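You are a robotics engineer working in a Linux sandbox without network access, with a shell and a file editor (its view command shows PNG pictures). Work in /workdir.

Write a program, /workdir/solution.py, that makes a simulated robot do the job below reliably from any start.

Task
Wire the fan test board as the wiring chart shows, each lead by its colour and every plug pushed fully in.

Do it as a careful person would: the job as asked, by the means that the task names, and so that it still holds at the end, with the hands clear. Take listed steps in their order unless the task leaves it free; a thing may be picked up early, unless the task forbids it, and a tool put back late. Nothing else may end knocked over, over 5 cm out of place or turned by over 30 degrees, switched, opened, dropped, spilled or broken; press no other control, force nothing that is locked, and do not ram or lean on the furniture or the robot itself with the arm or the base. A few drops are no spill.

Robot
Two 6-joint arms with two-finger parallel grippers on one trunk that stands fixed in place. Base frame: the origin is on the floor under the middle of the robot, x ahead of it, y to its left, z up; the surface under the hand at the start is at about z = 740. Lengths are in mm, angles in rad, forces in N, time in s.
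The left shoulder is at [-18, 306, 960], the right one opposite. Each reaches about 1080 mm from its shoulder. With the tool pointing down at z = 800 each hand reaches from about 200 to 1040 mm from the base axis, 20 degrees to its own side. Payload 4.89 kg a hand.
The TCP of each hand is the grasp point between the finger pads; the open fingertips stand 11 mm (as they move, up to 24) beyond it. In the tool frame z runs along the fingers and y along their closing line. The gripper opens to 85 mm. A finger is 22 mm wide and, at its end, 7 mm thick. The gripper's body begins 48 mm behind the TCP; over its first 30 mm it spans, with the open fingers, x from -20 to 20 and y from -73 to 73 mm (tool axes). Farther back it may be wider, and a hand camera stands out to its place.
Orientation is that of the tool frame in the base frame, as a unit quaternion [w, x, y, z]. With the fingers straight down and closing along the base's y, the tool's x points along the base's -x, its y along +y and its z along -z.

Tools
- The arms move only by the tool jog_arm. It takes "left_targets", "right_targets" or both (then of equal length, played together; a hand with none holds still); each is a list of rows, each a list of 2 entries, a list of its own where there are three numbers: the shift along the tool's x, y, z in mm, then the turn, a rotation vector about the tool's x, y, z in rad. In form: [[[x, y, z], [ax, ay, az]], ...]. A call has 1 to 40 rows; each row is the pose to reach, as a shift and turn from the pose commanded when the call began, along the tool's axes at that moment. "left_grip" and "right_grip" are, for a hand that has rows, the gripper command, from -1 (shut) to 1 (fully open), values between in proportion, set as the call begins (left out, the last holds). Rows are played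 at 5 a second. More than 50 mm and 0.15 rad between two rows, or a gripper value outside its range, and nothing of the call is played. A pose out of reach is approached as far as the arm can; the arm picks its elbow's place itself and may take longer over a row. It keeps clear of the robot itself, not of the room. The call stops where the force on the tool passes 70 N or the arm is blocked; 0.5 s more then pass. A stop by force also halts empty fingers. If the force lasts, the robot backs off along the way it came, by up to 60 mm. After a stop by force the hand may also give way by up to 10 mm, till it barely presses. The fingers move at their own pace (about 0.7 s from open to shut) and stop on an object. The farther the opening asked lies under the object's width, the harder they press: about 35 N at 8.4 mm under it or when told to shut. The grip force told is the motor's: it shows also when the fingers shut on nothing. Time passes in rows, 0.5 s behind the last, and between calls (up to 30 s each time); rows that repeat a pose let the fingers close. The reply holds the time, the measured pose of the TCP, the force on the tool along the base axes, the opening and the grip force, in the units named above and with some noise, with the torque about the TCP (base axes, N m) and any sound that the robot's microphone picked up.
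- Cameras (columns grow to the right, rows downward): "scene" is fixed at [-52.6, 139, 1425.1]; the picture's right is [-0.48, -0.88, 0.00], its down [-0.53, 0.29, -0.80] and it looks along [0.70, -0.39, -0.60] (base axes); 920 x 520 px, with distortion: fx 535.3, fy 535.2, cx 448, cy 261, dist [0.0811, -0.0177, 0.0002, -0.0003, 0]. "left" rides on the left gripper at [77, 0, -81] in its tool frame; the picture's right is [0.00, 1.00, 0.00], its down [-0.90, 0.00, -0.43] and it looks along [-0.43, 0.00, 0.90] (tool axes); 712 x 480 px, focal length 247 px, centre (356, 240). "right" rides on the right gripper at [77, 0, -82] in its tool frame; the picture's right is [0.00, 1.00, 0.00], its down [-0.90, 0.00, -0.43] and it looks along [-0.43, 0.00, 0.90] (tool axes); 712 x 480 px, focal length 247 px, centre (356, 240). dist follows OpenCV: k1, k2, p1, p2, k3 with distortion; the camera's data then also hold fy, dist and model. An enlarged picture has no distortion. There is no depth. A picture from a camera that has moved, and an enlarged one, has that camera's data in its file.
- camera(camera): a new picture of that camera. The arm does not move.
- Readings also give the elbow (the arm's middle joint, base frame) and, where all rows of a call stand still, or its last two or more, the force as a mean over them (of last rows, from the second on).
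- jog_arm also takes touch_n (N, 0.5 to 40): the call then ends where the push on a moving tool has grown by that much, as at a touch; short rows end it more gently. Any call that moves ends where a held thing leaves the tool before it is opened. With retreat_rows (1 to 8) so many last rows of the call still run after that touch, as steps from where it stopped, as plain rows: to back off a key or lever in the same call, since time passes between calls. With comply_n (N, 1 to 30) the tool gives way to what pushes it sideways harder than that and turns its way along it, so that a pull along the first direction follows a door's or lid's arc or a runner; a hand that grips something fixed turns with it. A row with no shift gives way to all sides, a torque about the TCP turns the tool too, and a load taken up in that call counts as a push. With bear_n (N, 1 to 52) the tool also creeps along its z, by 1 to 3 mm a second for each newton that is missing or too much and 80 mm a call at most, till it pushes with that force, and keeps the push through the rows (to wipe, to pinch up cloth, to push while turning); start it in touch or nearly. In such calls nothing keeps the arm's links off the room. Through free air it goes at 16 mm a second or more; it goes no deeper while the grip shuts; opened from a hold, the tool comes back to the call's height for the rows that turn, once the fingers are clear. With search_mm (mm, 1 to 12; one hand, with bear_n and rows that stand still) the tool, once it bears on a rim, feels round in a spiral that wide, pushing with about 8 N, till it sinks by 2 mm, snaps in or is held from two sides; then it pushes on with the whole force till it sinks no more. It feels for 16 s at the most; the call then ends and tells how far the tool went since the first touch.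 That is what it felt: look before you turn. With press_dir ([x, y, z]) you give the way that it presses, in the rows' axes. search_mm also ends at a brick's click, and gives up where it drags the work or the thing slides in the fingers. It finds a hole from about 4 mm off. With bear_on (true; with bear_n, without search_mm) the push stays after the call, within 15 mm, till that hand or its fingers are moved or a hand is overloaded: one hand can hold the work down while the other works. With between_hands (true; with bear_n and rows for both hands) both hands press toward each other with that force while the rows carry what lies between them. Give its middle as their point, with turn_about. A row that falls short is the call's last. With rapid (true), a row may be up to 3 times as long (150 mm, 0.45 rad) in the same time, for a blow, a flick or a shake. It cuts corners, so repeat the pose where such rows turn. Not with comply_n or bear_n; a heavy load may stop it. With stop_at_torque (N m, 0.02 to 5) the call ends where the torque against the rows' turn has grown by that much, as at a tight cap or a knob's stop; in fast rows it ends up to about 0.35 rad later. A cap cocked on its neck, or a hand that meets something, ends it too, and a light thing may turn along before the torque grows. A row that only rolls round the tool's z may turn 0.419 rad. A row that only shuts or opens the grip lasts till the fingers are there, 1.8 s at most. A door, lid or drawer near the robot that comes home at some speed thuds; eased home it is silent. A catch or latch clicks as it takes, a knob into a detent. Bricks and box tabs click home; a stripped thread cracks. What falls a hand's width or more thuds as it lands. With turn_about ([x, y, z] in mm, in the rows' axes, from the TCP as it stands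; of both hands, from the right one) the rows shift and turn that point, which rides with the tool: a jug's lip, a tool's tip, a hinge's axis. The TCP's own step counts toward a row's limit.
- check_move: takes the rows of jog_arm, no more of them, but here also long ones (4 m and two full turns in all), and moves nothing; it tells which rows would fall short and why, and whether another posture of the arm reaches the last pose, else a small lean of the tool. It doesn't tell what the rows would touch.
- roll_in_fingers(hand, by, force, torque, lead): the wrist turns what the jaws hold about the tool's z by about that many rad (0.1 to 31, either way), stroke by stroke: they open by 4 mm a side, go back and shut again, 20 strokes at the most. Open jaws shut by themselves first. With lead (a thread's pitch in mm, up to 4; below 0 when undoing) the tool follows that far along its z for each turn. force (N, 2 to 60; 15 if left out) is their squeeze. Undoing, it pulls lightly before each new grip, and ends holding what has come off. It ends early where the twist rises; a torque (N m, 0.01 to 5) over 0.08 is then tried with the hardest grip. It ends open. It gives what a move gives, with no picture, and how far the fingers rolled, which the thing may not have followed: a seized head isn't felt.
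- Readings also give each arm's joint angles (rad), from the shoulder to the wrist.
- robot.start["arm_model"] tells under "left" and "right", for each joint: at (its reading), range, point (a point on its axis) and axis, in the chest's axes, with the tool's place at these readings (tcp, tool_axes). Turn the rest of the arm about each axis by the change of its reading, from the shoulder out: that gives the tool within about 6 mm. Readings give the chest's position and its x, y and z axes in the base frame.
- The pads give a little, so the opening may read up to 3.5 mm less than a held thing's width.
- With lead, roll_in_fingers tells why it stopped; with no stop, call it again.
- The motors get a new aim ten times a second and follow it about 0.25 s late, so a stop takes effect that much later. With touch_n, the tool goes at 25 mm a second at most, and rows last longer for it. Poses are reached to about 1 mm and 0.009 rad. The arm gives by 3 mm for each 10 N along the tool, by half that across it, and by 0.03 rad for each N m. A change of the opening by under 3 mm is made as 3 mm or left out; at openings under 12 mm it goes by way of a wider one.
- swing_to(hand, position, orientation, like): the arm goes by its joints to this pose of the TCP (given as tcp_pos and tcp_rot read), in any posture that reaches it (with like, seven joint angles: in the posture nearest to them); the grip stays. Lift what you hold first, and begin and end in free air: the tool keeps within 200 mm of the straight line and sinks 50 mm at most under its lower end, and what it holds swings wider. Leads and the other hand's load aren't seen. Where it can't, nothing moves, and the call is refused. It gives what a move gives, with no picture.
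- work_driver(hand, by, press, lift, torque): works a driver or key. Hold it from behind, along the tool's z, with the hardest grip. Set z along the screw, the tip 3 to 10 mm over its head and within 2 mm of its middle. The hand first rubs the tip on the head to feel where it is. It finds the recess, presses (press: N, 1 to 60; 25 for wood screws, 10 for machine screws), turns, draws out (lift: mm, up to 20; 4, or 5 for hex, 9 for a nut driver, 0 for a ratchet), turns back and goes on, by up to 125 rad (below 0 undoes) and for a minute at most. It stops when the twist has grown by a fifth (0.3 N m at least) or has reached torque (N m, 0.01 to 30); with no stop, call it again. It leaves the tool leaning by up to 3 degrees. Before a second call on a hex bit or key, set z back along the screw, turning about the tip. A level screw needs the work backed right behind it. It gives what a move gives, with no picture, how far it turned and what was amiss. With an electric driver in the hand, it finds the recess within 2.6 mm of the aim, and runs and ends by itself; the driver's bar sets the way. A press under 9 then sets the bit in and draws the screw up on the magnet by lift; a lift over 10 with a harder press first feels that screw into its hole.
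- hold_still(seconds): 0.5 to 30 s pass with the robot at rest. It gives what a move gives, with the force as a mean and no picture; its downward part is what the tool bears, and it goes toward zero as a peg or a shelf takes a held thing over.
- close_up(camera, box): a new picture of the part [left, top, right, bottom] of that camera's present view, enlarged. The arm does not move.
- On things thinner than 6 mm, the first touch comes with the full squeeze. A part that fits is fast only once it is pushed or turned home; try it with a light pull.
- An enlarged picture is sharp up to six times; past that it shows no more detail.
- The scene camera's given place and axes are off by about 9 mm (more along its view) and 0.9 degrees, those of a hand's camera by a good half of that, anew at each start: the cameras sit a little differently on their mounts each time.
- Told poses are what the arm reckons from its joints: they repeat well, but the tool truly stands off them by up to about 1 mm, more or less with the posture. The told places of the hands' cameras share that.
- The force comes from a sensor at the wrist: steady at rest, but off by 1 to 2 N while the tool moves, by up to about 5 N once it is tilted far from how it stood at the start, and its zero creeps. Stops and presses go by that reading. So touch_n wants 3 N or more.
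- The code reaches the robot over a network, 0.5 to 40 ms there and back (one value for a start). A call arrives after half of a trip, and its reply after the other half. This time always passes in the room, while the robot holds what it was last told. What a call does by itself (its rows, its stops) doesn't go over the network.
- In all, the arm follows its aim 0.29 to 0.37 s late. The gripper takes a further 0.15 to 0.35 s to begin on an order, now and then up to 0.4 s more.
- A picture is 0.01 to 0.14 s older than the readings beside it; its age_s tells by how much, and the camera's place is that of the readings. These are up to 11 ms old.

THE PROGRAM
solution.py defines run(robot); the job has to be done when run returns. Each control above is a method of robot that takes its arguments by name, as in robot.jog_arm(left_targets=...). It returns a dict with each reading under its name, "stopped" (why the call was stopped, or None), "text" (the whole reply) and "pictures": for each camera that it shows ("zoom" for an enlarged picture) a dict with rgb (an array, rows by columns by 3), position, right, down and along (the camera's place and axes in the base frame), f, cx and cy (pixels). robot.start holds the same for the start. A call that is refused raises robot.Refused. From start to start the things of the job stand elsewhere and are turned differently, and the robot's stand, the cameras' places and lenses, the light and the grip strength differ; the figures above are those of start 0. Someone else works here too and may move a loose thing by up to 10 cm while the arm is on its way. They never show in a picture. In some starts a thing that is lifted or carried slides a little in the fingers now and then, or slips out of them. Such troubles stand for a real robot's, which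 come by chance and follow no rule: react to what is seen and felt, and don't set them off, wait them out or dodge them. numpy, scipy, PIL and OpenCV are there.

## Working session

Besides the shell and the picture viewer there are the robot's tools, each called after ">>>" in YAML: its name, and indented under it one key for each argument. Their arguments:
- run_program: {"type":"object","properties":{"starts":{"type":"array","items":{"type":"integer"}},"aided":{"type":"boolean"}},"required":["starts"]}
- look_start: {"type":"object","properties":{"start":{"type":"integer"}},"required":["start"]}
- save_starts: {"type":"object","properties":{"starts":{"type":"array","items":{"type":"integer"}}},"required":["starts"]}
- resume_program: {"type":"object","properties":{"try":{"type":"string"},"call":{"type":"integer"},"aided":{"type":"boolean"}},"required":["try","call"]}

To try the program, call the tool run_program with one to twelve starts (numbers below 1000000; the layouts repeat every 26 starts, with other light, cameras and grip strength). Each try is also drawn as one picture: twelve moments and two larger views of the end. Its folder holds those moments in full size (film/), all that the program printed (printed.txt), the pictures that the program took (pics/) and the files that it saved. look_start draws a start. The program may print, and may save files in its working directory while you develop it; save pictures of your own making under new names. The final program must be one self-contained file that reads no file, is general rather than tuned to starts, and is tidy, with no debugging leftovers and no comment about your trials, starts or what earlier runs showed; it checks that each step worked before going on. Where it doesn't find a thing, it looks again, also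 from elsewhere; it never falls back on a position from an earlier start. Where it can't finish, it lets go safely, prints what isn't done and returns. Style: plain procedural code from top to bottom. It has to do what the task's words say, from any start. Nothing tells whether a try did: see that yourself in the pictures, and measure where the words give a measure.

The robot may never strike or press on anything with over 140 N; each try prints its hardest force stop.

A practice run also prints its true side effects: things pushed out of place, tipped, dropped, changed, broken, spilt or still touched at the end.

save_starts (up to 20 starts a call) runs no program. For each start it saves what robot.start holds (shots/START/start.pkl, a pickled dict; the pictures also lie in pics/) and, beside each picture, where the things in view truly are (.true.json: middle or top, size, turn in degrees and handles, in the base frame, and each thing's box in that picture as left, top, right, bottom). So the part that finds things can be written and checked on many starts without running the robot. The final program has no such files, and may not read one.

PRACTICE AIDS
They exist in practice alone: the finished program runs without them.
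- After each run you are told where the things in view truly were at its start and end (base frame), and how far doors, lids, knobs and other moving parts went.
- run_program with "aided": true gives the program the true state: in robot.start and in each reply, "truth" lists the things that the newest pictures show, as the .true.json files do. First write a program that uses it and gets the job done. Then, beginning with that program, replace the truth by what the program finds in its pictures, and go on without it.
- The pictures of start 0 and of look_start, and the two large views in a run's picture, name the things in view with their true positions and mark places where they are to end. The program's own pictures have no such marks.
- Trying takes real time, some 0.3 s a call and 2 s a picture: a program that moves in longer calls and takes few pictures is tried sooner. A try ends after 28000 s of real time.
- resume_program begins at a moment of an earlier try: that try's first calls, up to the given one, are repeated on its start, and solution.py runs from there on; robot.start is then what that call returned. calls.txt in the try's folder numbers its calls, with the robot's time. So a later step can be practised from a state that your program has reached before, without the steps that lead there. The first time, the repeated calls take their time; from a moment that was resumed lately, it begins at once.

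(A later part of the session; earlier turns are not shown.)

>>> run_program:
  starts: [0]
  aided: true

```text
start 0: the program ran to its end; ended at 8 s after 15 calls; force stops 0; side effects: none; picture: runs/003_start0/film.png
truly, at the start (base frame, mm): brown test lead middle [706.0, -64.0, 744.0]; brown test plug middle [679.0, -181.0, 746.0], turned 155.0 degrees; brown test plug middle [620.0, -154.0, 746.0], turned 144.0 degrees; blue test lead middle [437.0, -94.0, 743.0]; blue test plug middle [471.0, -210.0, 746.0], turned -175.0 degrees; blue test plug middle [424.0, -215.0, 746.0], turned -175.0 degrees; white test lead middle [894.0, -167.0, 743.0]; white test plug middle [938.0, -279.0, 746.0], turned -170.0 degrees; white test plug middle [891.0, -287.0, 746.0], turned -170.0 degrees; yellow test lead middle [687.0, -135.0, 744.0]; yellow test plug middle [686.0, -258.0, 746.0], turned 170.0 degrees; yellow test plug middle [636.0, -244.0, 746.0], turned 165.0 degrees; red test lead middle [754.0, -175.0, 743.0]; red test plug middle [800.0, -276.0, 746.0], turned -151.0 degrees; red test plug middle [758.0, -299.0, 746.0], turned -152.0 degrees; green test lead middle [619.0, -180.0, 743.0]
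truly, at the end (base frame, mm): brown test lead middle [706.0, -64.0, 744.0]; brown test plug middle [679.0, -181.0, 746.0], turned 155.0 degrees; brown test plug middle [620.0, -154.0, 746.0], turned 144.0 degrees; blue test lead middle [437.0, -94.0, 743.0]; blue test plug middle [471.0, -210.0, 746.0], turned -175.0 degrees; blue test plug middle [424.0, -215.0, 746.0], turned -175.0 degrees; white test lead middle [894.0, -167.0, 743.0]; white test plug middle [938.0, -279.0, 746.0], turned -170.0 degrees; white test plug middle [891.0, -287.0, 746.0], turned -170.0 degrees; yellow test lead middle [687.0, -135.0, 744.0]; yellow test plug middle [686.0, -258.0, 746.0], turned 170.0 degrees; yellow test plug middle [636.0, -244.0, 746.0], turned 165.0 degrees; red test lead middle [754.0, -175.0, 743.0]; red test plug middle [800.0, -276.0, 746.0], turned -151.0 degrees; red test plug middle [758.0, -299.0, 746.0], turned -152.0 degrees; green test lead middle [619.0, -180.0, 743.0]
, 740.0], [719.0, 12.0, 739.0], [634.0, -134.0, 747.0], [689.0, -159.0, 746.0]], 'top_z': 747.0}, {'name': 'brown test plug', 'centre': [679.0, -181.0, 746.0], 'size': [12.0, 12.0, 51.0], 'yaw': 155.0, 'tilt': 90, 'foot_top_z': [740.0, 752.0]}, {'name': 'brown test plug', 'centre': [620.0, -154.0, 746.0], 'size': [12.0, 12.0, 51.0], 'yaw': 144.0, 'tilt': 88, 'foot_top_z': [740.0, 753.0]}, {'name': 'blue test lead', 'centre': [437.0, -94.0, 743.0], 'corners': [[469.0, -186.0, 746.0], [444.0, -13.0, 742.0], [415.0, -15.0, 742.0], [421.0, -190.0, 746.0]], 'top_z': 746.0}, {'name': 'blue test plug', 'centre': [471.0, -210.0, 746.0], 'size': [12.0, 12.0, 51.0], 'yaw': -175.0, 'tilt': 90, 'foot_top_z': [740.0, 752.0]}, {'name': 'blue test plug', 'centre': [424.0, -215.0, 746.0], 'size': [12.0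, 12.0, 51.0], 'yaw': -175.0, 'tilt': 90, 'foot_top_z': [740.0, 752.0]}, {'name': 'white test lead', 'centre': [894.0, -167.0, 743.0], 'corners': [[934.0, -255.0, 746.0], [893.0, -88.0, 742.0], [859.0, -97.0, 742.0], [887.0, -263.0, 746.0]], 'top_z': 746.0}, {'name': 'white test plug', 'centre': [938.0, -279.0, 746.0], 'size': [12.0, 12.0, 51.0], 'yaw': -170.0, 'tilt': 90, 'foot_top_z': [740.0, 752.0]}, {'name': 'white test plug', 'centre': [891.0, -287.0, 746.0], 'size': [12.0, 12.0, 51.0], 'yaw': -170.0, 'tilt': 90, 'foot_top_z': [740.0, 752.0]}, {'name': 'yellow test lead', 'centre': [687.0, -135.0, 744.0], 'corners': [[722.0, -65.0, 742.0], [685.0, -61.0, 744.0], [642.0, -220.0, 747.0], [690.0, -234.0, 746.0]], 'top_z': 747.0}, {'name': 'yellow test plug', 'centre': [686.0, -258.0, 746.0], 'size': [12.0, 12.0, 51.0], 'yaw': 170.0, 'tilt': 90, 'foot_top_z': [740.0, 752.0]}, {'name': 'yellow test plug', 'centre': [636.0, -244.0, 746.0], 'size': [12.0, 12.0, 51.0], 'yaw': 165.0, 'tilt': 88, 'foot_top_z': [740.0, 753.0]}, {'name': 'red test lead', 'centre': [754.0, -175.0, 743.0], 'corners': [[788.0, -255.0, 746.0], [770.0, -96.0, 742.0], [734.0, -99.0, 742.0], [746.0, -278.0, 746.0]], 'top_z': 746.0}, {'name': 'red test plug', 'centre': [800.0, -276.0, 746.0], 'size': [12.0, 12.0, 51.0], 'yaw': -151.0, 'tilt': 90, 'foot_top_z': [740.0, 752.0]}, {'name': 'red test plug', 'centre': [758.0, -299.0, 746.0], 'size': [12.0, 12.0, 51.0], 'yaw': -152.0, 'tilt': 90, 'foot_top_z': [740.0, 752.0]}, {'name': 'green test lead', 'centre': [619.0, -180.0, 743.0], 'corners': [[663.0, -115.0, 742.0], [630.0, -103.0, 742.0], [557.0, -254.0, 746.0], [600.0, -275.0, 746.0]], 'top_z': 746.0}]}
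```

```bash
cd /workdir; ls -R runs/003_start0 | head -60; cut -c1-400 runs/003_start0/printed.txt | head -50; cat runs/003_start0/calls.txt | cut -c1-200
```

```text
runs/003_start0:
calls.txt
film
film.png
log.pkl
pics
printed.txt
solution.py

runs/003_start0/film:
00_0s.png
01_0s.png
02_0s.png
03_5s.png
04_5s.png
05_5s.png
06_5s.png
07_5s.png
08_5s.png
09_8s.png
10_8s.png
11_8s.png

runs/003_start0/pics:
000_left.json
000_left.png
000_right.json
000_right.png
000_scene.json
000_scene.png
006_right.json
006_right.png
007_zoom.json
007_zoom.png
009_right.json
009_right.png
010_zoom.json
010_zoom.png
012_right.json
012_right.png
013_zoom.json
013_zoom.png
015_right.json
015_right.png
016_zoom.json
016_zoom.png
{'stopped': None, 'text': 'every row is in reach', 'every row is in reach': '', 'truth': [{'name': 'brown test lead', 'centre': [706.0, -64.0, 744.0], 'corners': [[753.0, -4.0, 740.0], [719.0, 12.0, 739.0], [634.0, -134.0, 747.0], [689.0, -159.0, 746.0]], 'top_z': 747.0}, {'name': 'brown test plug', 'centre': [679.0, -181.0, 746.0], 'size': [12.0, 12.0, 51.0], 'yaw': 155.0, 'tilt': 90, 'foot_top_z
time_s: 2.0
left_tcp_pos: [473.2, -27.9, 1136.2]
left_tcp_rot: [0.001, 0.0, 1.0, 0.001]
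left_contact_force: [-0.3, 0.0, -0.2]
left_torque: [0.0, -0.03, -0.01]
left_opening: 85.1
left_grip_force: 0.0
left_joint angles: [0.604, 0.243, 0.0, 1.312, 1.559, 1.573, 0.604]
left_elbow: [140.0, 355.8, 1373.1]
right_tcp_pos: [449.2, -200.4, 1100.0]
right_tcp_rot: [-0.001, 0.0, 1.0, -0.003]
right_contact_force: [0.0, -0.9, -0.2]
right_torque: [0.12, -0.01, 0.02]
right_opening: 85.1
right_grip_force: 0.1
right_joint angles: [0.213, -0.148, 0.0, 1.817, 1.665, 1.576, 0.213]
right_elbow: [-3.0, -425.9, 1380.1]
right joints allow a turn about the tool's z of: [2.793, -3.142]
chest position: [-0.1, -0.2, 960.0]
chest axes: [[1.0, 0.0001, 0.0001], [-0.0001, 1.0, 0.0001], [-0.0001, -0.0001, 1.0]]
['stopped', 'text', 'time_s', 'left_tcp_pos', 'left_tcp_rot', 'left_contact_force', 'left_torque', 'left_opening', 'left_grip_force', 'left_joint angles', 'left_elbow', 'right_tcp_pos', 'right_tcp_rot', 'right_contact_force', 'right_torque', 'right_opening', 'right_grip_force', 'right_joint angles', 'right_elbow', "right joints allow a turn about the tool's z of", 'chest position', 'chest axes', '
time_s: 5.0
left_tcp_pos: [473.4, -27.7, 1136.2]
left_tcp_rot: [0.001, 0.0, 1.0, 0.0]
left_contact_force: [0.2, 0.3, -0.1]
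left_torque: [-0.04, 0.03, -0.01]
left_opening: 85.1
left_grip_force: 0.1
left_joint angles: [0.604, 0.243, 0.0, 1.314, 1.559, 1.573, 0.604]
left_elbow: [140.0, 355.8, 1373.1]
right_tcp_pos: [449.9, -200.3, 1006.1]
right_tcp_rot: [0.101, 0.661, 0.737, -0.101]
right_contact_force: [-0.1, 1.2, -0.6]
right_torque: [-0.19, -0.01, 0.03]
right_opening: 85.1
right_grip_force: 0.1
right_joint angles: [0.36, -0.009, 0.0, 1.937, 1.841, 1.845, 1.834]
right_elbow: [54.0, -414.9, 1385.0]
right hand out of reach, approached as far as the arm can: row 12 (row 12: the arm would meet the other arm; short by 7.0 mm and 0.105 rad)
right joints allow a turn about the tool's z of: [1.222, -4.887]
chest position: [0.1, 0.0, 960.0]
chest axes: [[1.0, 0.0, -0.0001], [0.0, 1.0, 0.0], [0.0001, 0.0, 1.0]]
['stopped', 'text', 'time_s', 'left_tcp_pos', 'left_tcp_rot', 'left_contact_force', 'left_torque', 'left_opening', 'left_grip_force', 'left_joint angles', 'left_elbow', 'right_tcp_pos', 'right_tcp_rot', 'right_contact_force', 'right_torque', 'right_opening', 'right_grip_force', 'right_joint angles', 'right_elbow', 'right hand out of reach, approached as far as the arm can', "right joints allow a t
time_s: 5.8
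left_tcp_pos: [473.3, -27.8, 1136.2]
left_tcp_rot: [0.001, 0.0, 1.0, 0.0]
left_contact_force: [0.0, 0.1, 0.4]
left_torque: [-0.01, 0.01, -0.01]
left_opening: 85.1
1 0.1 s check_move
2 2.0 s jog_arm
3 5.0 s jog_arm
4 5.8 s jog_arm
5 5.8 s camera
6 5.8 s close_up
7 6.6 s jog_arm
8 6.6 s camera
9 6.7 s close_up
10 7.5 s jog_arm
11 7.5 s camera
12 7.5 s close_up
13 8.3 s jog_arm
14 8.3 s camera
15 8.3 s close_up
```

```bash
cd /workdir; cat > mont.py <<'EOF'
import sys,cv2,numpy as np
out,cols=sys.argv[1],int(sys.argv[2])
w=int(sys.argv[3])
ims=[cv2.imread(f) for f in sys.argv[4:]]
ims=[cv2.resize(i,(w,int(i.shape[0]*w/i.shape[1])),interpolation=cv2.INTER_AREA) for i in ims]
h=max(i.shape[0] for i in ims)
ims=[np.pad(i,((0,h-i.shape[0]),(0,0),(0,0))) for i in ims]
for i,f in zip(ims,sys.argv[4:]): cv2.putText(i,f.split('/')[-1][:-4],(4,14),0,.5,(0,255,255),1)
while len(ims)%cols: ims.append(np.zeros_like(ims[0]))
cv2.imwrite(out,np.vstack([np.hstack(ims[j:j+cols]) for j in range(0,len(ims),cols)]))
EOF
cd runs/003_start0/pics; cat 007_zoom.json; python3 -c "
import cv2; print(cv2.imread('007_zoom.png').shape)"; python3 /workdir/mont.py /workdir/v/a.png 2 712 006_right.png 007_zoom.png 009_right.png 010_zoom.png 012_right.png 013_zoom.png 015_right.png 016_zoom.png; grep -n "reach\|tcp_pos" ../printed.txt | cut -c1-200 | grep -v left_tcp | head -20
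```

```text
{"position": [441.3, -104.3, 1063.4], "right": [0.9943, 0.1058, -0.0156], "down": [0.0893, -0.7406, 0.666], "along": [0.0588, -0.6635, -0.7458], "f": 494.8, "cx": 356.0, "cy": 360.0, "age_s": 0.121}(480, 712, 3)
1:{'stopped': None, 'text': 'every row is in reach', 'every row is in reach': '', 'truth': [{'name': 'brown test lead', 'centre': [706.0, -64.0, 744.0], 'corners': [[753.0, -4.0, 740.0], [719.0, 12.0,
11:right_tcp_pos: [449.2, -200.4, 1100.0]
32:right_tcp_pos: [449.9, -200.3, 1006.1]
40:right hand out of reach, approached as far as the arm can: row 12 (row 12: the arm would meet the other arm; short by 7.0 mm and 0.105 rad)
54:right_tcp_pos: [449.8, -200.3, 1006.2]
62:right hand out of reach, approached as far as the arm can: row 1 (row 1: the arm would meet the other arm; short by 36.0 mm and 0.052 rad)
78:right_tcp_pos: [449.8, -200.3, 1006.2]
86:right hand out of reach, approached as far as the arm can: row 1 (row 1: the arm would meet the other arm; short by 38.0 mm and 0.0 rad)
102:right_tcp_pos: [449.8, -200.3, 1006.2]
110:right hand out of reach, approached as far as the arm can: row 1 (row 1: the arm would meet the other arm; short by 38.0 mm and 0.0 rad)
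126:right_tcp_pos: [449.8, -200.3, 1006.2]
134:right hand out of reach, approached as far as the arm can: row 1 (row 1: the arm would meet the other arm; short by 33.0 mm and 0.0 rad)
```

View /workdir/v/a.png

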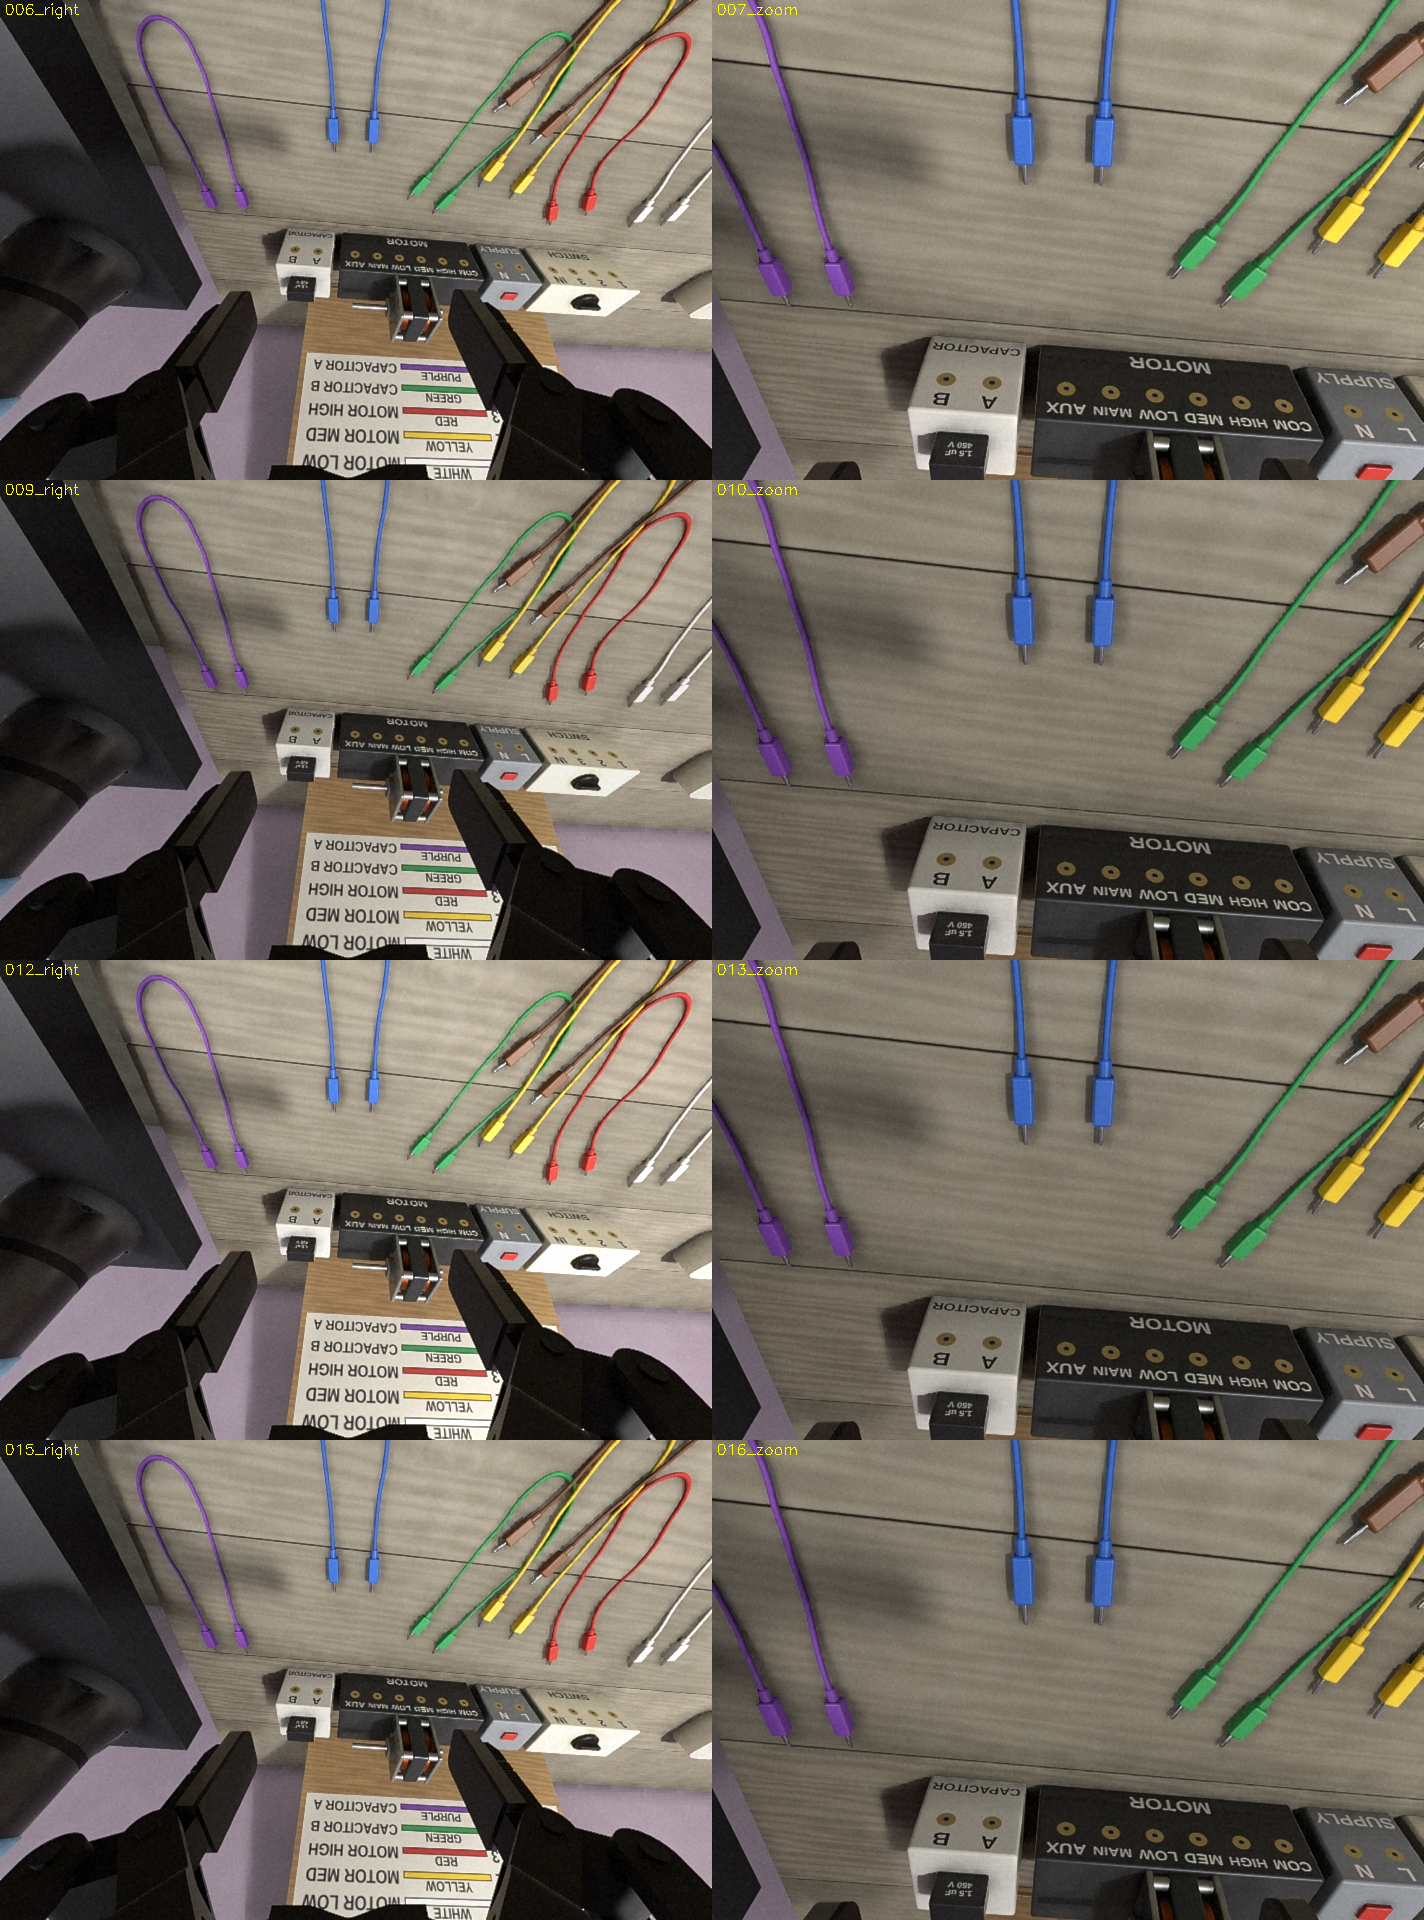

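```bash
cd /workdir; cat > base_x.py <<'EOF'
import numpy as np, pickle
from scipy.spatial.transform import Rotation as Rot

def q2R(q): return Rot.from_quat([q[1],q[2],q[3],q[0]]).as_matrix()
def tool(d, tilt):
    d=np.array([d[0],d[1],0.]); d/=np.linalg.norm(d)
    z=np.array([0,0,-1.])*np.cos(tilt)+d*np.sin(tilt)
    x=-d*np.cos(tilt)+np.array([0,0,-1.])*np.sin(tilt)
    return np.column_stack([x,np.cross(z,x),z])
class X:
    def __init__(s,robot):
        s.robot=robot; s.log=[]
        s.cmd={h:(np.array(robot.start[h+'_tcp_pos']),q2R(robot.start[h+'_tcp_rot'])) for h in ('left','right')}
    def goto(s,h,p,R=None,grip=None,step=45,hold=0,**kw):
        p0,R0=s.cmd[h]
        if R is None: R=R0
        d=R0.T@(np.array(p,float)-p0); w=Rot.from_matrix(R0.T@R).as_rotvec()
        n=int(max(1,np.ceil(np.linalg.norm(d)/step),np.ceil(np.linalg.norm(w)/.14)))
        rows=[[list(d*k/n),list(w*k/n)] for k in range(1,n+1)]
        rows+=[rows[-1]]*hold
        if grip is not None: kw[h+'_grip']=grip
        r=s.robot.jog_arm(**{h+'_targets':rows},**kw)
        s.cmd[h]=(np.array(p,float),R)
        s.show(h,r,p)
        ex=[l for l in r['text'].split('\n') if not l.startswith(('left_','right_','chest','time')) and 'joints allow' not in l]
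        if r['stopped'] or any('out of reach' in l for l in ex):
            s.cmd[h]=(np.array(r[h+'_tcp_pos']),q2R(r[h+'_tcp_rot']))
        return r
    def show(s,h,r,p=None):
        ex=[l for l in r['text'].split('\n') if not l.startswith(('left_','right_','chest','time')) and 'joints allow' not in l]
        print(r['time_s'],h,'to',None if p is None else np.round(p,1),'at',r[h+'_tcp_pos'],'F',r[h+'_contact_force'],'T',r[h+'_torque'],'open',r[h+'_opening'],r[h+'_grip_force'],r['stopped'],ex)
    def shot(s,h,box=None):
        r=s.robot.camera(camera=h) if box is None else s.robot.close_up(camera=h,box=box)
        s.log.append(r)
        return r
    def save(s): pickle.dump(s.log,open('log.pkl','wb'))
EOF
cat base_x.py > solution.py; cat >> solution.py <<'EOF'
def run(robot):
    x=X(robot)
    x.goto('left',[400,400,1150])
    x.goto('right',[450,-200,1100],tool([1,0],0))
    x.goto('right',[450,-200,1000],tool([0,-1],0.3))
    for X_ in (450,560,670,780,850):
        x.goto('right',[X_,-270,830],tool([0,-1],0.5))
        x.shot('right')
        x.shot('right',[178,120,534,360])
    x.shot('scene')
    for X_ in (850,780,670,560,450):
        x.goto('right',[X_,-280,900],tool([0,-1],0.2))
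        x.shot('right')
        x.shot('right',[178,80,534,320])
    x.save()
EOF
```

```text
(no output)
```

>>> run_program:
  starts: [0]

```text
start 0: the program ran to its end; ended at 20 s after 34 calls; force stops 0; side effects: none; picture: runs/004_start0/film.png
truly, at the start (base frame, mm): brown test lead middle [706.0, -64.0, 744.0]; brown test plug middle [679.0, -181.0, 746.0], turned 155.0 degrees; brown test plug middle [620.0, -154.0, 746.0], turned 144.0 degrees; blue test lead middle [437.0, -94.0, 743.0]; blue test plug middle [471.0, -210.0, 746.0], turned -175.0 degrees; blue test plug middle [424.0, -215.0, 746.0], turned -175.0 degrees; white test lead middle [894.0, -167.0, 743.0]; white test plug middle [938.0, -279.0, 746.0], turned -170.0 degrees; white test plug middle [891.0, -287.0, 746.0], turned -170.0 degrees; yellow test lead middle [687.0, -135.0, 744.0]; yellow test plug middle [686.0, -258.0, 746.0], turned 170.0 degrees; yellow test plug middle [636.0, -244.0, 746.0], turned 165.0 degrees; red test lead middle [754.0, -175.0, 743.0]; red test plug middle [800.0, -276.0, 746.0], turned -151.0 degrees; red test plug middle [758.0, -299.0, 746.0], turned -152.0 degrees; green test lead middle [619.0, -180.0, 743.0]
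truly, at the end (base frame, mm): brown test lead middle [706.0, -64.0, 744.0]; brown test plug middle [679.0, -181.0, 746.0], turned 155.0 degrees; brown test plug middle [620.0, -154.0, 746.0], turned 144.0 degrees; blue test lead middle [437.0, -94.0, 743.0]; blue test plug middle [471.0, -210.0, 746.0], turned -175.0 degrees; blue test plug middle [424.0, -215.0, 746.0], turned -175.0 degrees; white test lead middle [894.0, -167.0, 743.0]; white test plug middle [938.0, -279.0, 746.0], turned -170.0 degrees; white test plug middle [891.0, -287.0, 746.0], turned -170.0 degrees; yellow test lead middle [687.0, -135.0, 744.0]; yellow test plug middle [686.0, -258.0, 746.0], turned 170.0 degrees; yellow test plug middle [636.0, -244.0, 746.0], turned 165.0 degrees; red test lead middle [754.0, -175.0, 743.0]; red test plug middle [800.0, -276.0, 746.0], turned -151.0 degrees; red test plug middle [758.0, -299.0, 746.0], turned -152.0 degrees; green test lead middle [619.0, -180.0, 743.0]
2.8 left to [ 400  400 1150] at [399.5, 399.5, 1150.4] F [0.1, -0.3, 0.2] T [0.03, -0.01, -0.01] open 85.1 0.1 None []
4.8 right to [ 450 -200 1100] at [449.8, -200.2, 1100.2] F [-0.2, -1.1, 0.2] T [0.16, -0.04, 0.0] open 85.1 0.0 None []
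7.8 right to [ 450 -200 1000] at [450.4, -200.3, 1000.5] F [-0.1, 1.0, -0.7] T [-0.17, -0.01, 0.03] open 85.1 0.1 None []
9.3 right to [ 450 -270  830] at [450.1, -270.0, 829.9] F [0.6, 2.8, -1.2] T [-0.42, 0.09, -0.01] open 85.1 0.1 None []
10.6 right to [ 560 -270  830] at [559.3, -269.9, 830.1] F [-0.4, 1.8, -1.7] T [-0.35, -0.04, 0.05] open 85.1 0.0 None []
11.8 right to [ 670 -270  830] at [670.3, -270.3, 829.7] F [-0.4, 1.6, -1.7] T [-0.33, -0.05, 0.03] open 85.1 0.1 None []
13.0 right to [ 780 -270  830] at [779.7, -270.5, 829.5] F [-0.8, 1.8, -2.3] T [-0.39, -0.08, 0.06] open 85.1 0.2 None []
14.1 right to [ 850 -270  830] at [849.2, -269.8, 829.8] F [-0.1, 2.0, -2.1] T [-0.4, 0.01, 0.02] open 85.1 0.0 None []
15.3 right to [ 850 -280  900] at [850.3, -280.1, 899.5] F [0.3, 0.6, -0.4] T [-0.1, 0.05, -0.01] open 85.1 0.2 None []
16.3 right to [ 780 -280  900] at [779.6, -280.7, 899.0] F [-0.4, 0.1, -1.0] T [-0.04, -0.05, 0.04] open 85.1 0.1 None []
17.7 right to [ 670 -280  900] at [669.5, -280.6, 900.3] F [-0.2, 1.0, -0.8] T [-0.16, -0.02, 0.0] open 85.1 0.0 None []
18.9 right to [ 560 -280  900] at [559.1, -280.2, 899.9] F [-0.3, 0.4, -0.3] T [-0.05, -0.04, 0.02] open 85.1 0.1 None []
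20.3 right to [ 450 -280  900] at [449.6, -280.0, 900.4] F [-0.1, 1.2, -1.2] T [-0.19, -0.02, 0.02] open 85.1 0.1 None []
```

```bash
cd /workdir; d=$(ls -d runs/* | tail -1); echo $d; ls $d/pics | grep png | tr '\n' ' '
```

```text
runs/004_start0
000_left.png 000_right.png 000_scene.png 006_right.png 007_zoom.png 009_right.png 010_zoom.png 012_right.png 013_zoom.png 016_right.png 017_zoom.png 019_right.png 020_zoom.png 021_scene.png 023_right.png 024_zoom.png 026_right.png 027_zoom.png 029_right.png 030_zoom.png 032_right.png 033_zoom.png 036_right.png 037_zoom.png 
```

```bash
cd /workdir/runs/004_start0/pics; python3 /workdir/mont.py /workdir/v/a.png 2 712 006_right.png 007_zoom.png 010_zoom.png 013_zoom.png 020_zoom.png 021_scene.png 029_right.png 030_zoom.png
```

```text
(no output)
```

View /workdir/v/a.png

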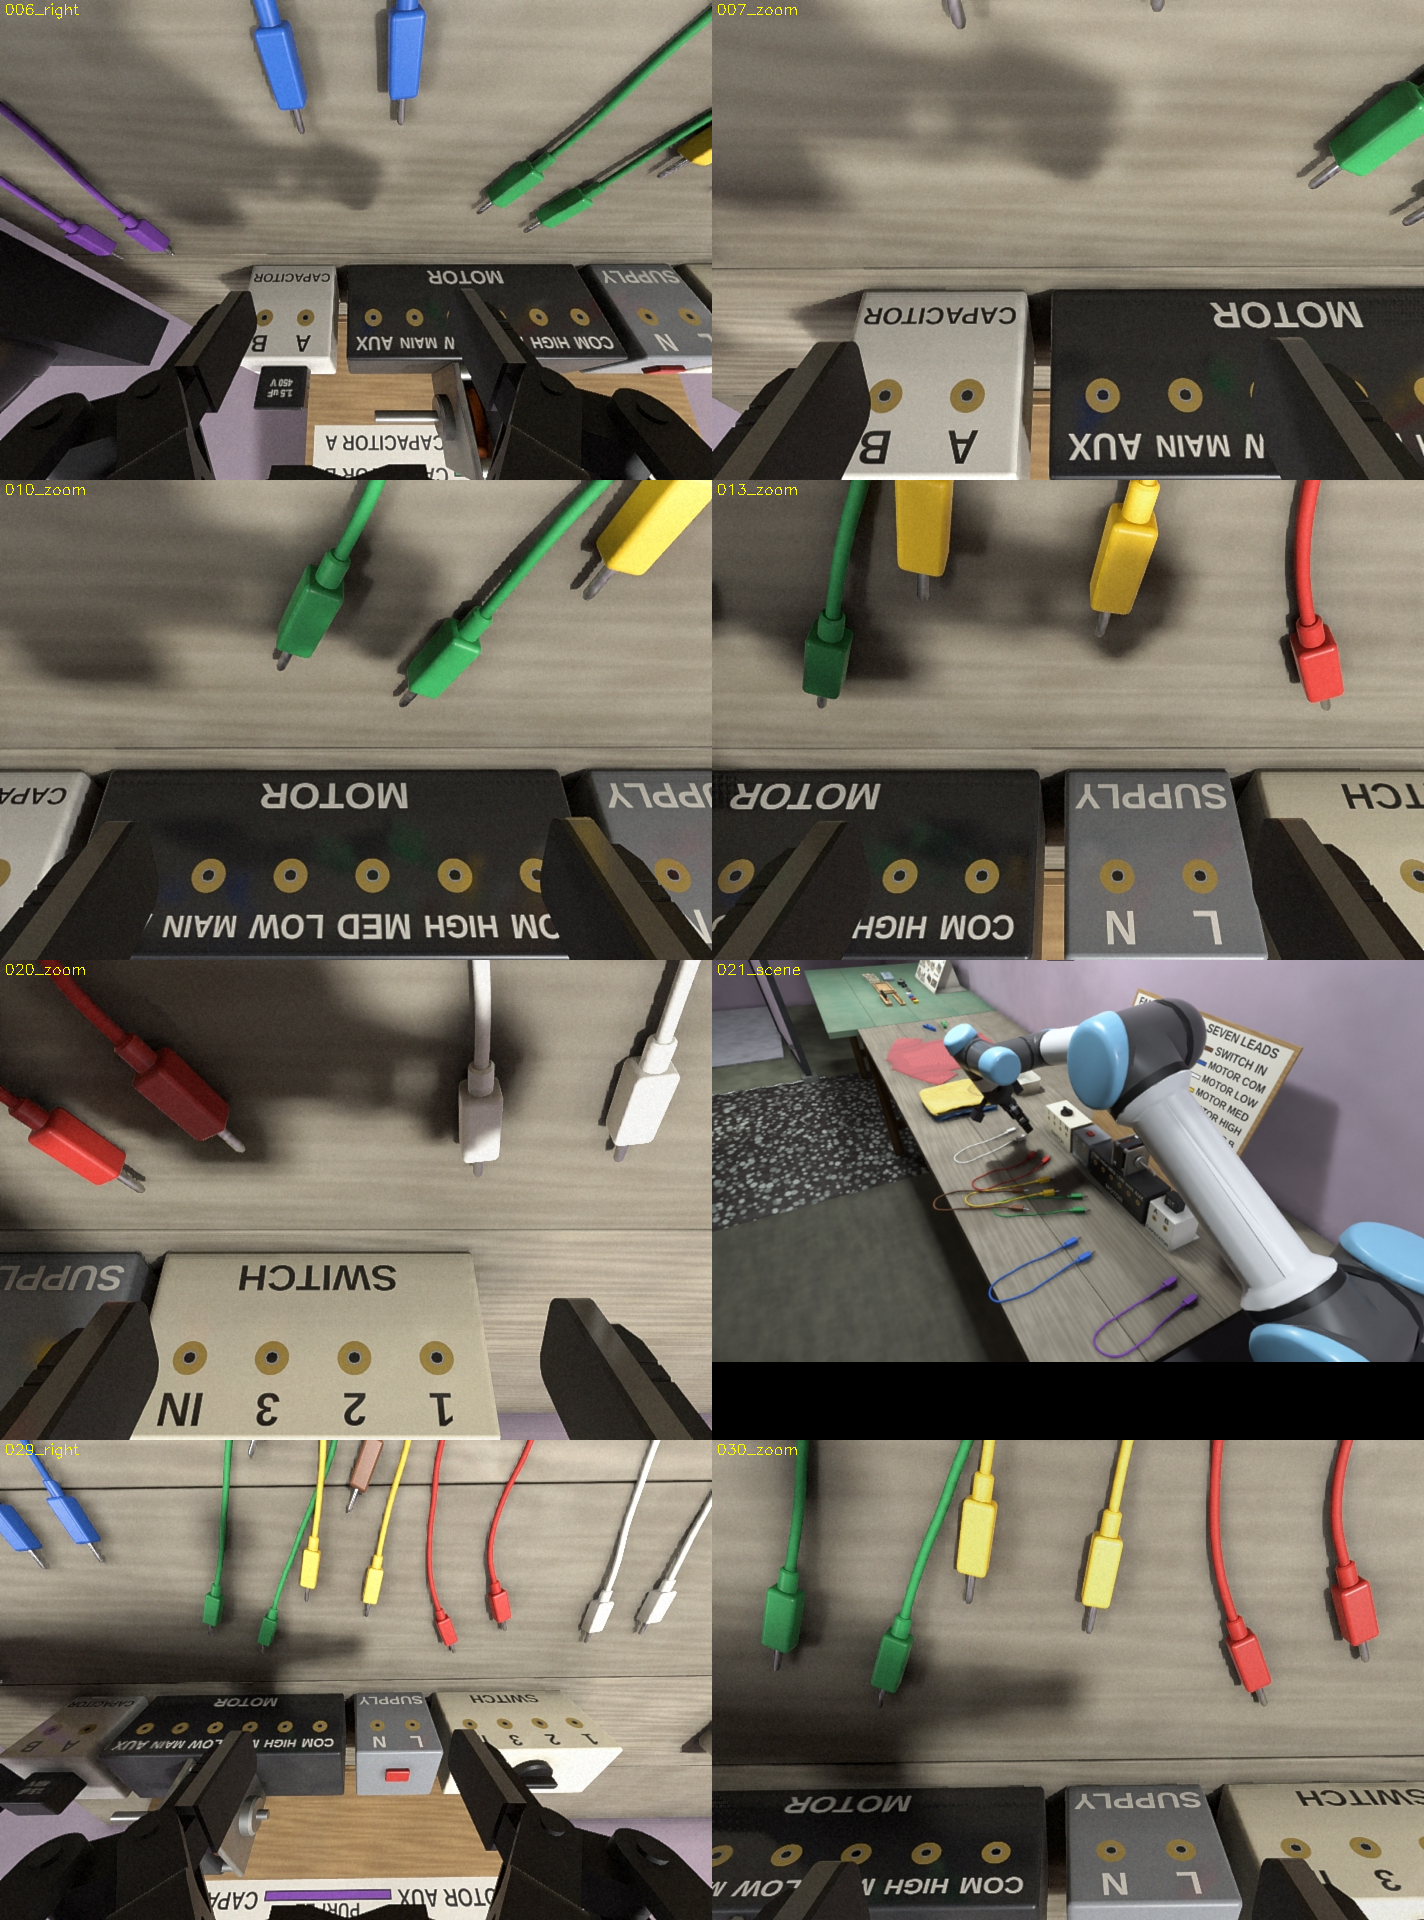

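```bash
cd /workdir; cat > cv_x.py <<'EOF'
import numpy as np, cv2, pickle, json
def axes(p): return np.array([p['right'],p['down'],p['along']],float)
def project(p,P):
    c=(np.asarray(P,float)-p['position'])@axes(p).T
    x,y=c[...,0]/c[...,2],c[...,1]/c[...,2]
    if 'dist' in p and p['dist'] is not None:
        k1,k2,p1,p2,k3=p['dist']; r2=x*x+y*y; k=1+r2*(k1+r2*(k2+r2*k3))
        x,y=x*k+2*p1*x*y+p2*(r2+2*x*x),y*k+p1*(r2+2*y*y)+2*p2*x*y
    return np.stack([p['cx']+p['f']*x,p['cy']+p.get('fy',p['f'])*y],-1)
def ray(p,uv):
    uv=np.asarray(uv,float)
    d=np.stack([(uv[...,0]-p['cx'])/p['f'],(uv[...,1]-p['cy'])/p['f'],np.ones(uv.shape[:-1])],-1)@axes(p)
    return d/np.linalg.norm(d,axis=-1,keepdims=True)
def onplane(p,uv,P0,n):
    d=ray(p,uv); t=((np.array(P0)-p['position'])@n)/(d@n)
    return p['position']+d*np.asarray(t)[...,None]
def rectify(p,O,U,V,w,h,s):
    g=np.array(O,float)+(np.arange(int(w*s))[None,:,None]/s)*np.array(U,float)+(np.arange(int(h*s))[:,None,None]/s)*np.array(V,float)
    m=project(p,g).astype(np.float32)
    return cv2.remap(p['rgb'],m[...,0],m[...,1],cv2.INTER_LINEAR)
def tri(rays):
    A=np.zeros((3,3));b=np.zeros(3)
    for o,d in rays:
        M=np.eye(3)-np.outer(d,d);A+=M;b+=M@o
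    return np.linalg.solve(A,b)
def load(run,name):
    p=json.load(open(f'{run}/pics/{name}.json'))
    p={k:(np.array(v) if isinstance(v,list) else v) for k,v in p.items()}
    p['rgb']=cv2.imread(f'{run}/pics/{name}.png')[...,::-1].copy()
    return p
def save(n,im): cv2.imwrite(n,im[...,::-1])
EOF
python3 -c "
from cv_x import *
r='runs/004_start0'
a=load(r,'010_zoom');b=load(r,'013_zoom');c=load(r,'030_zoom');d=load(r,'007_zoom');e=load(r,'020_zoom')
print(tri([(a['position'],ray(a,[455,875-480])),(b['position'],ray(b,[899-712,875-480])),(c['position'],ray(c,[925-712,1852-1440]))]))
print(tri([(a['position'],ray(a,[208,875-480])),(d['position'],ray(d,[1185-712,395]))]))
ims=[]
for p in (d,a,b,e):
    ims.append(rectify(p,[900,-381,830],[-1,0,0],[0,0,-1],540,100,3))
save('v/a.png',np.vstack(ims))
L=pickle.load(open(r+'/log.pkl','rb'))
for l in L[:12]:
    p=list(l['pictures'].values())[0]
    print(l.keys() if l is L[0] else '',p['position'],p['along'],l.get('right_tcp_pos'))
"
```

```text
[ 600.61430194 -369.55668154  796.79620856]
[ 499.10629689 -367.53507319  796.74182316]
dict_keys(['stopped', 'text', 'taken', 'pictures']) [ 450.6 -163.9  865.3] [-0.0012 -0.8088 -0.588 ] None
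 [ 450.6 -163.9  865.3] [-0.0012 -0.8088 -0.588 ] None
 [ 560.4 -163.8  865.5] [-0.0022 -0.8086 -0.5883] None
 [ 560.5 -163.8  865.4] [-0.0018 -0.8086 -0.5883] None
 [ 671.  -164.1  865.3] [-0.0036 -0.8085 -0.5884] None
 [ 671.  -164.1  865.3] [-0.0032 -0.8085 -0.5885] None
 [ 780.8 -164.4  865. ] [-0.0034 -0.8086 -0.5884] None
 [ 780.7 -164.4  865. ] [-0.0032 -0.8086 -0.5884] None
 [ 850.  -164.   865.2] [-0.0021 -0.8083 -0.5888] None
 [ 850.  -164.   865.3] [-0.0018 -0.8083 -0.5888] None
 [ -52.6  139.  1425.1] [ 0.7007 -0.3855 -0.6003] None
 [ 851.3 -189.2  965. ] [-0.0021 -0.597  -0.8022] None
```

View /workdir/v/a.png

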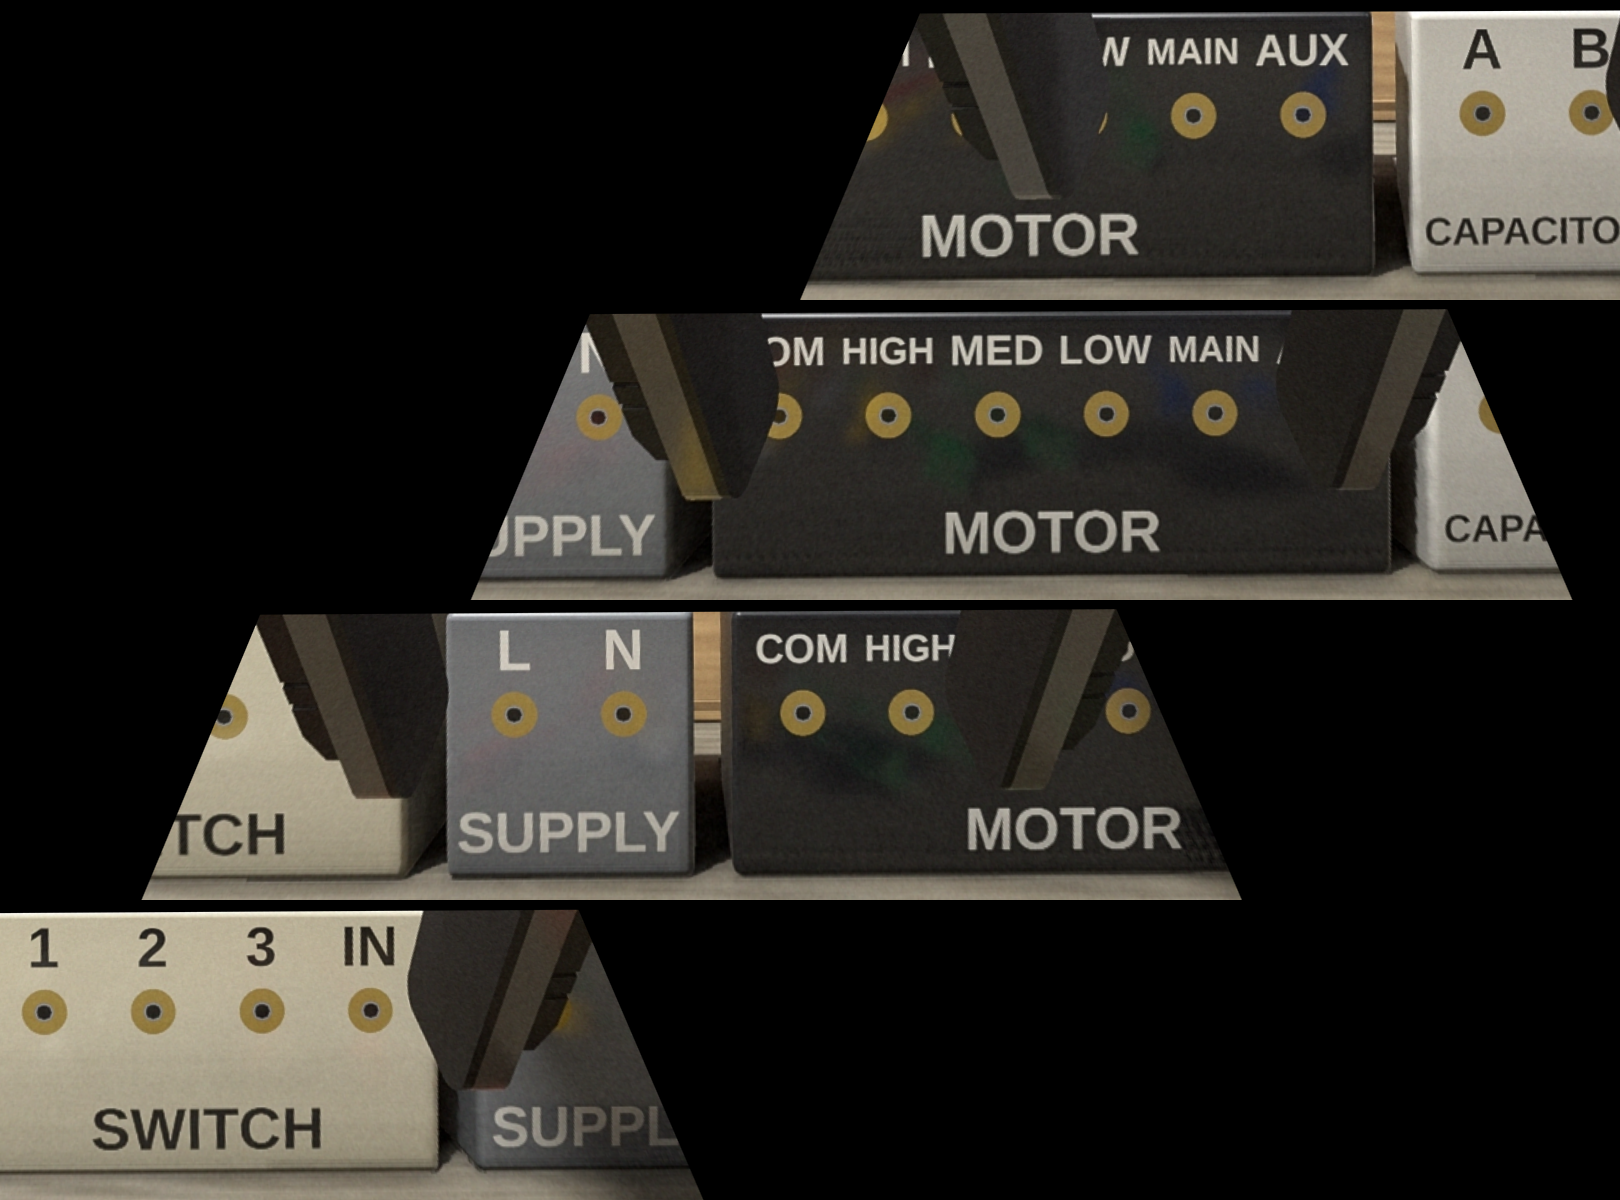

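```bash
cd /workdir; cat base_x.py > solution.py; cat >> solution.py <<'EOF'
def run(robot):
    x=X(robot)
    x.goto('left',[400,400,1150])
    x.goto('right',[450,-200,1100],tool([1,0],0))
    x.goto('right',[450,-200,1000],tool([0,-1],0.3))
    def hd(a): return [np.sin(a),-np.cos(a)]
    for P,a,t in (([480,-270,860],0,.5),([520,-280,850],-.6,.4),([560,-280,850],.6,.4),([640,-250,930],0,.1),([700,-280,830],0,.7),([760,-280,850],.6,.3),([820,-280,850],-.5,.4),([820,-310,830],0,.25),([640,-310,830],0,.25),([470,-310,830],0,.25)):
        x.goto('right',P,tool(hd(a),t),hold=2)
        x.shot('right')
        x.shot('right',[178,120,534,360])
    x.goto('right',[470,-250,900])
    t=0.35
    d=hd(np.radians(5))
    R=tool(d,t)
    c=np.array([471,-210,746.])
    low=24*np.cos(t)+11*np.sin(t)
    g=c-R[:,2]*((low-5.5)/np.cos(t))
    x.goto('right',g+[0,0,60],R,grip=-0.3,hold=2)
    x.shot('right'); x.shot('right',[267,200,445,320])
    x.goto('right',g+[0,0,-3],R,touch_n=4)
    r=robot.hold_still(seconds=0.5); x.show('right',r)
    x.goto('right',g+[0,0,0],R,hold=2)
    x.shot('right'); x.shot('right',[267,260,445,380])
    x.goto('right',g,R,grip=-1,hold=3)
    x.shot('right'); x.shot('right',[296,270,416,350])
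    x.goto('right',g+[0,0,50],R,hold=2)
    x.shot('right'); x.shot('right',[296,270,416,350])
    x.shot('scene'); x.shot('scene',[380,270,560,372])
    x.save()
EOF
```

```text
(no output)
```

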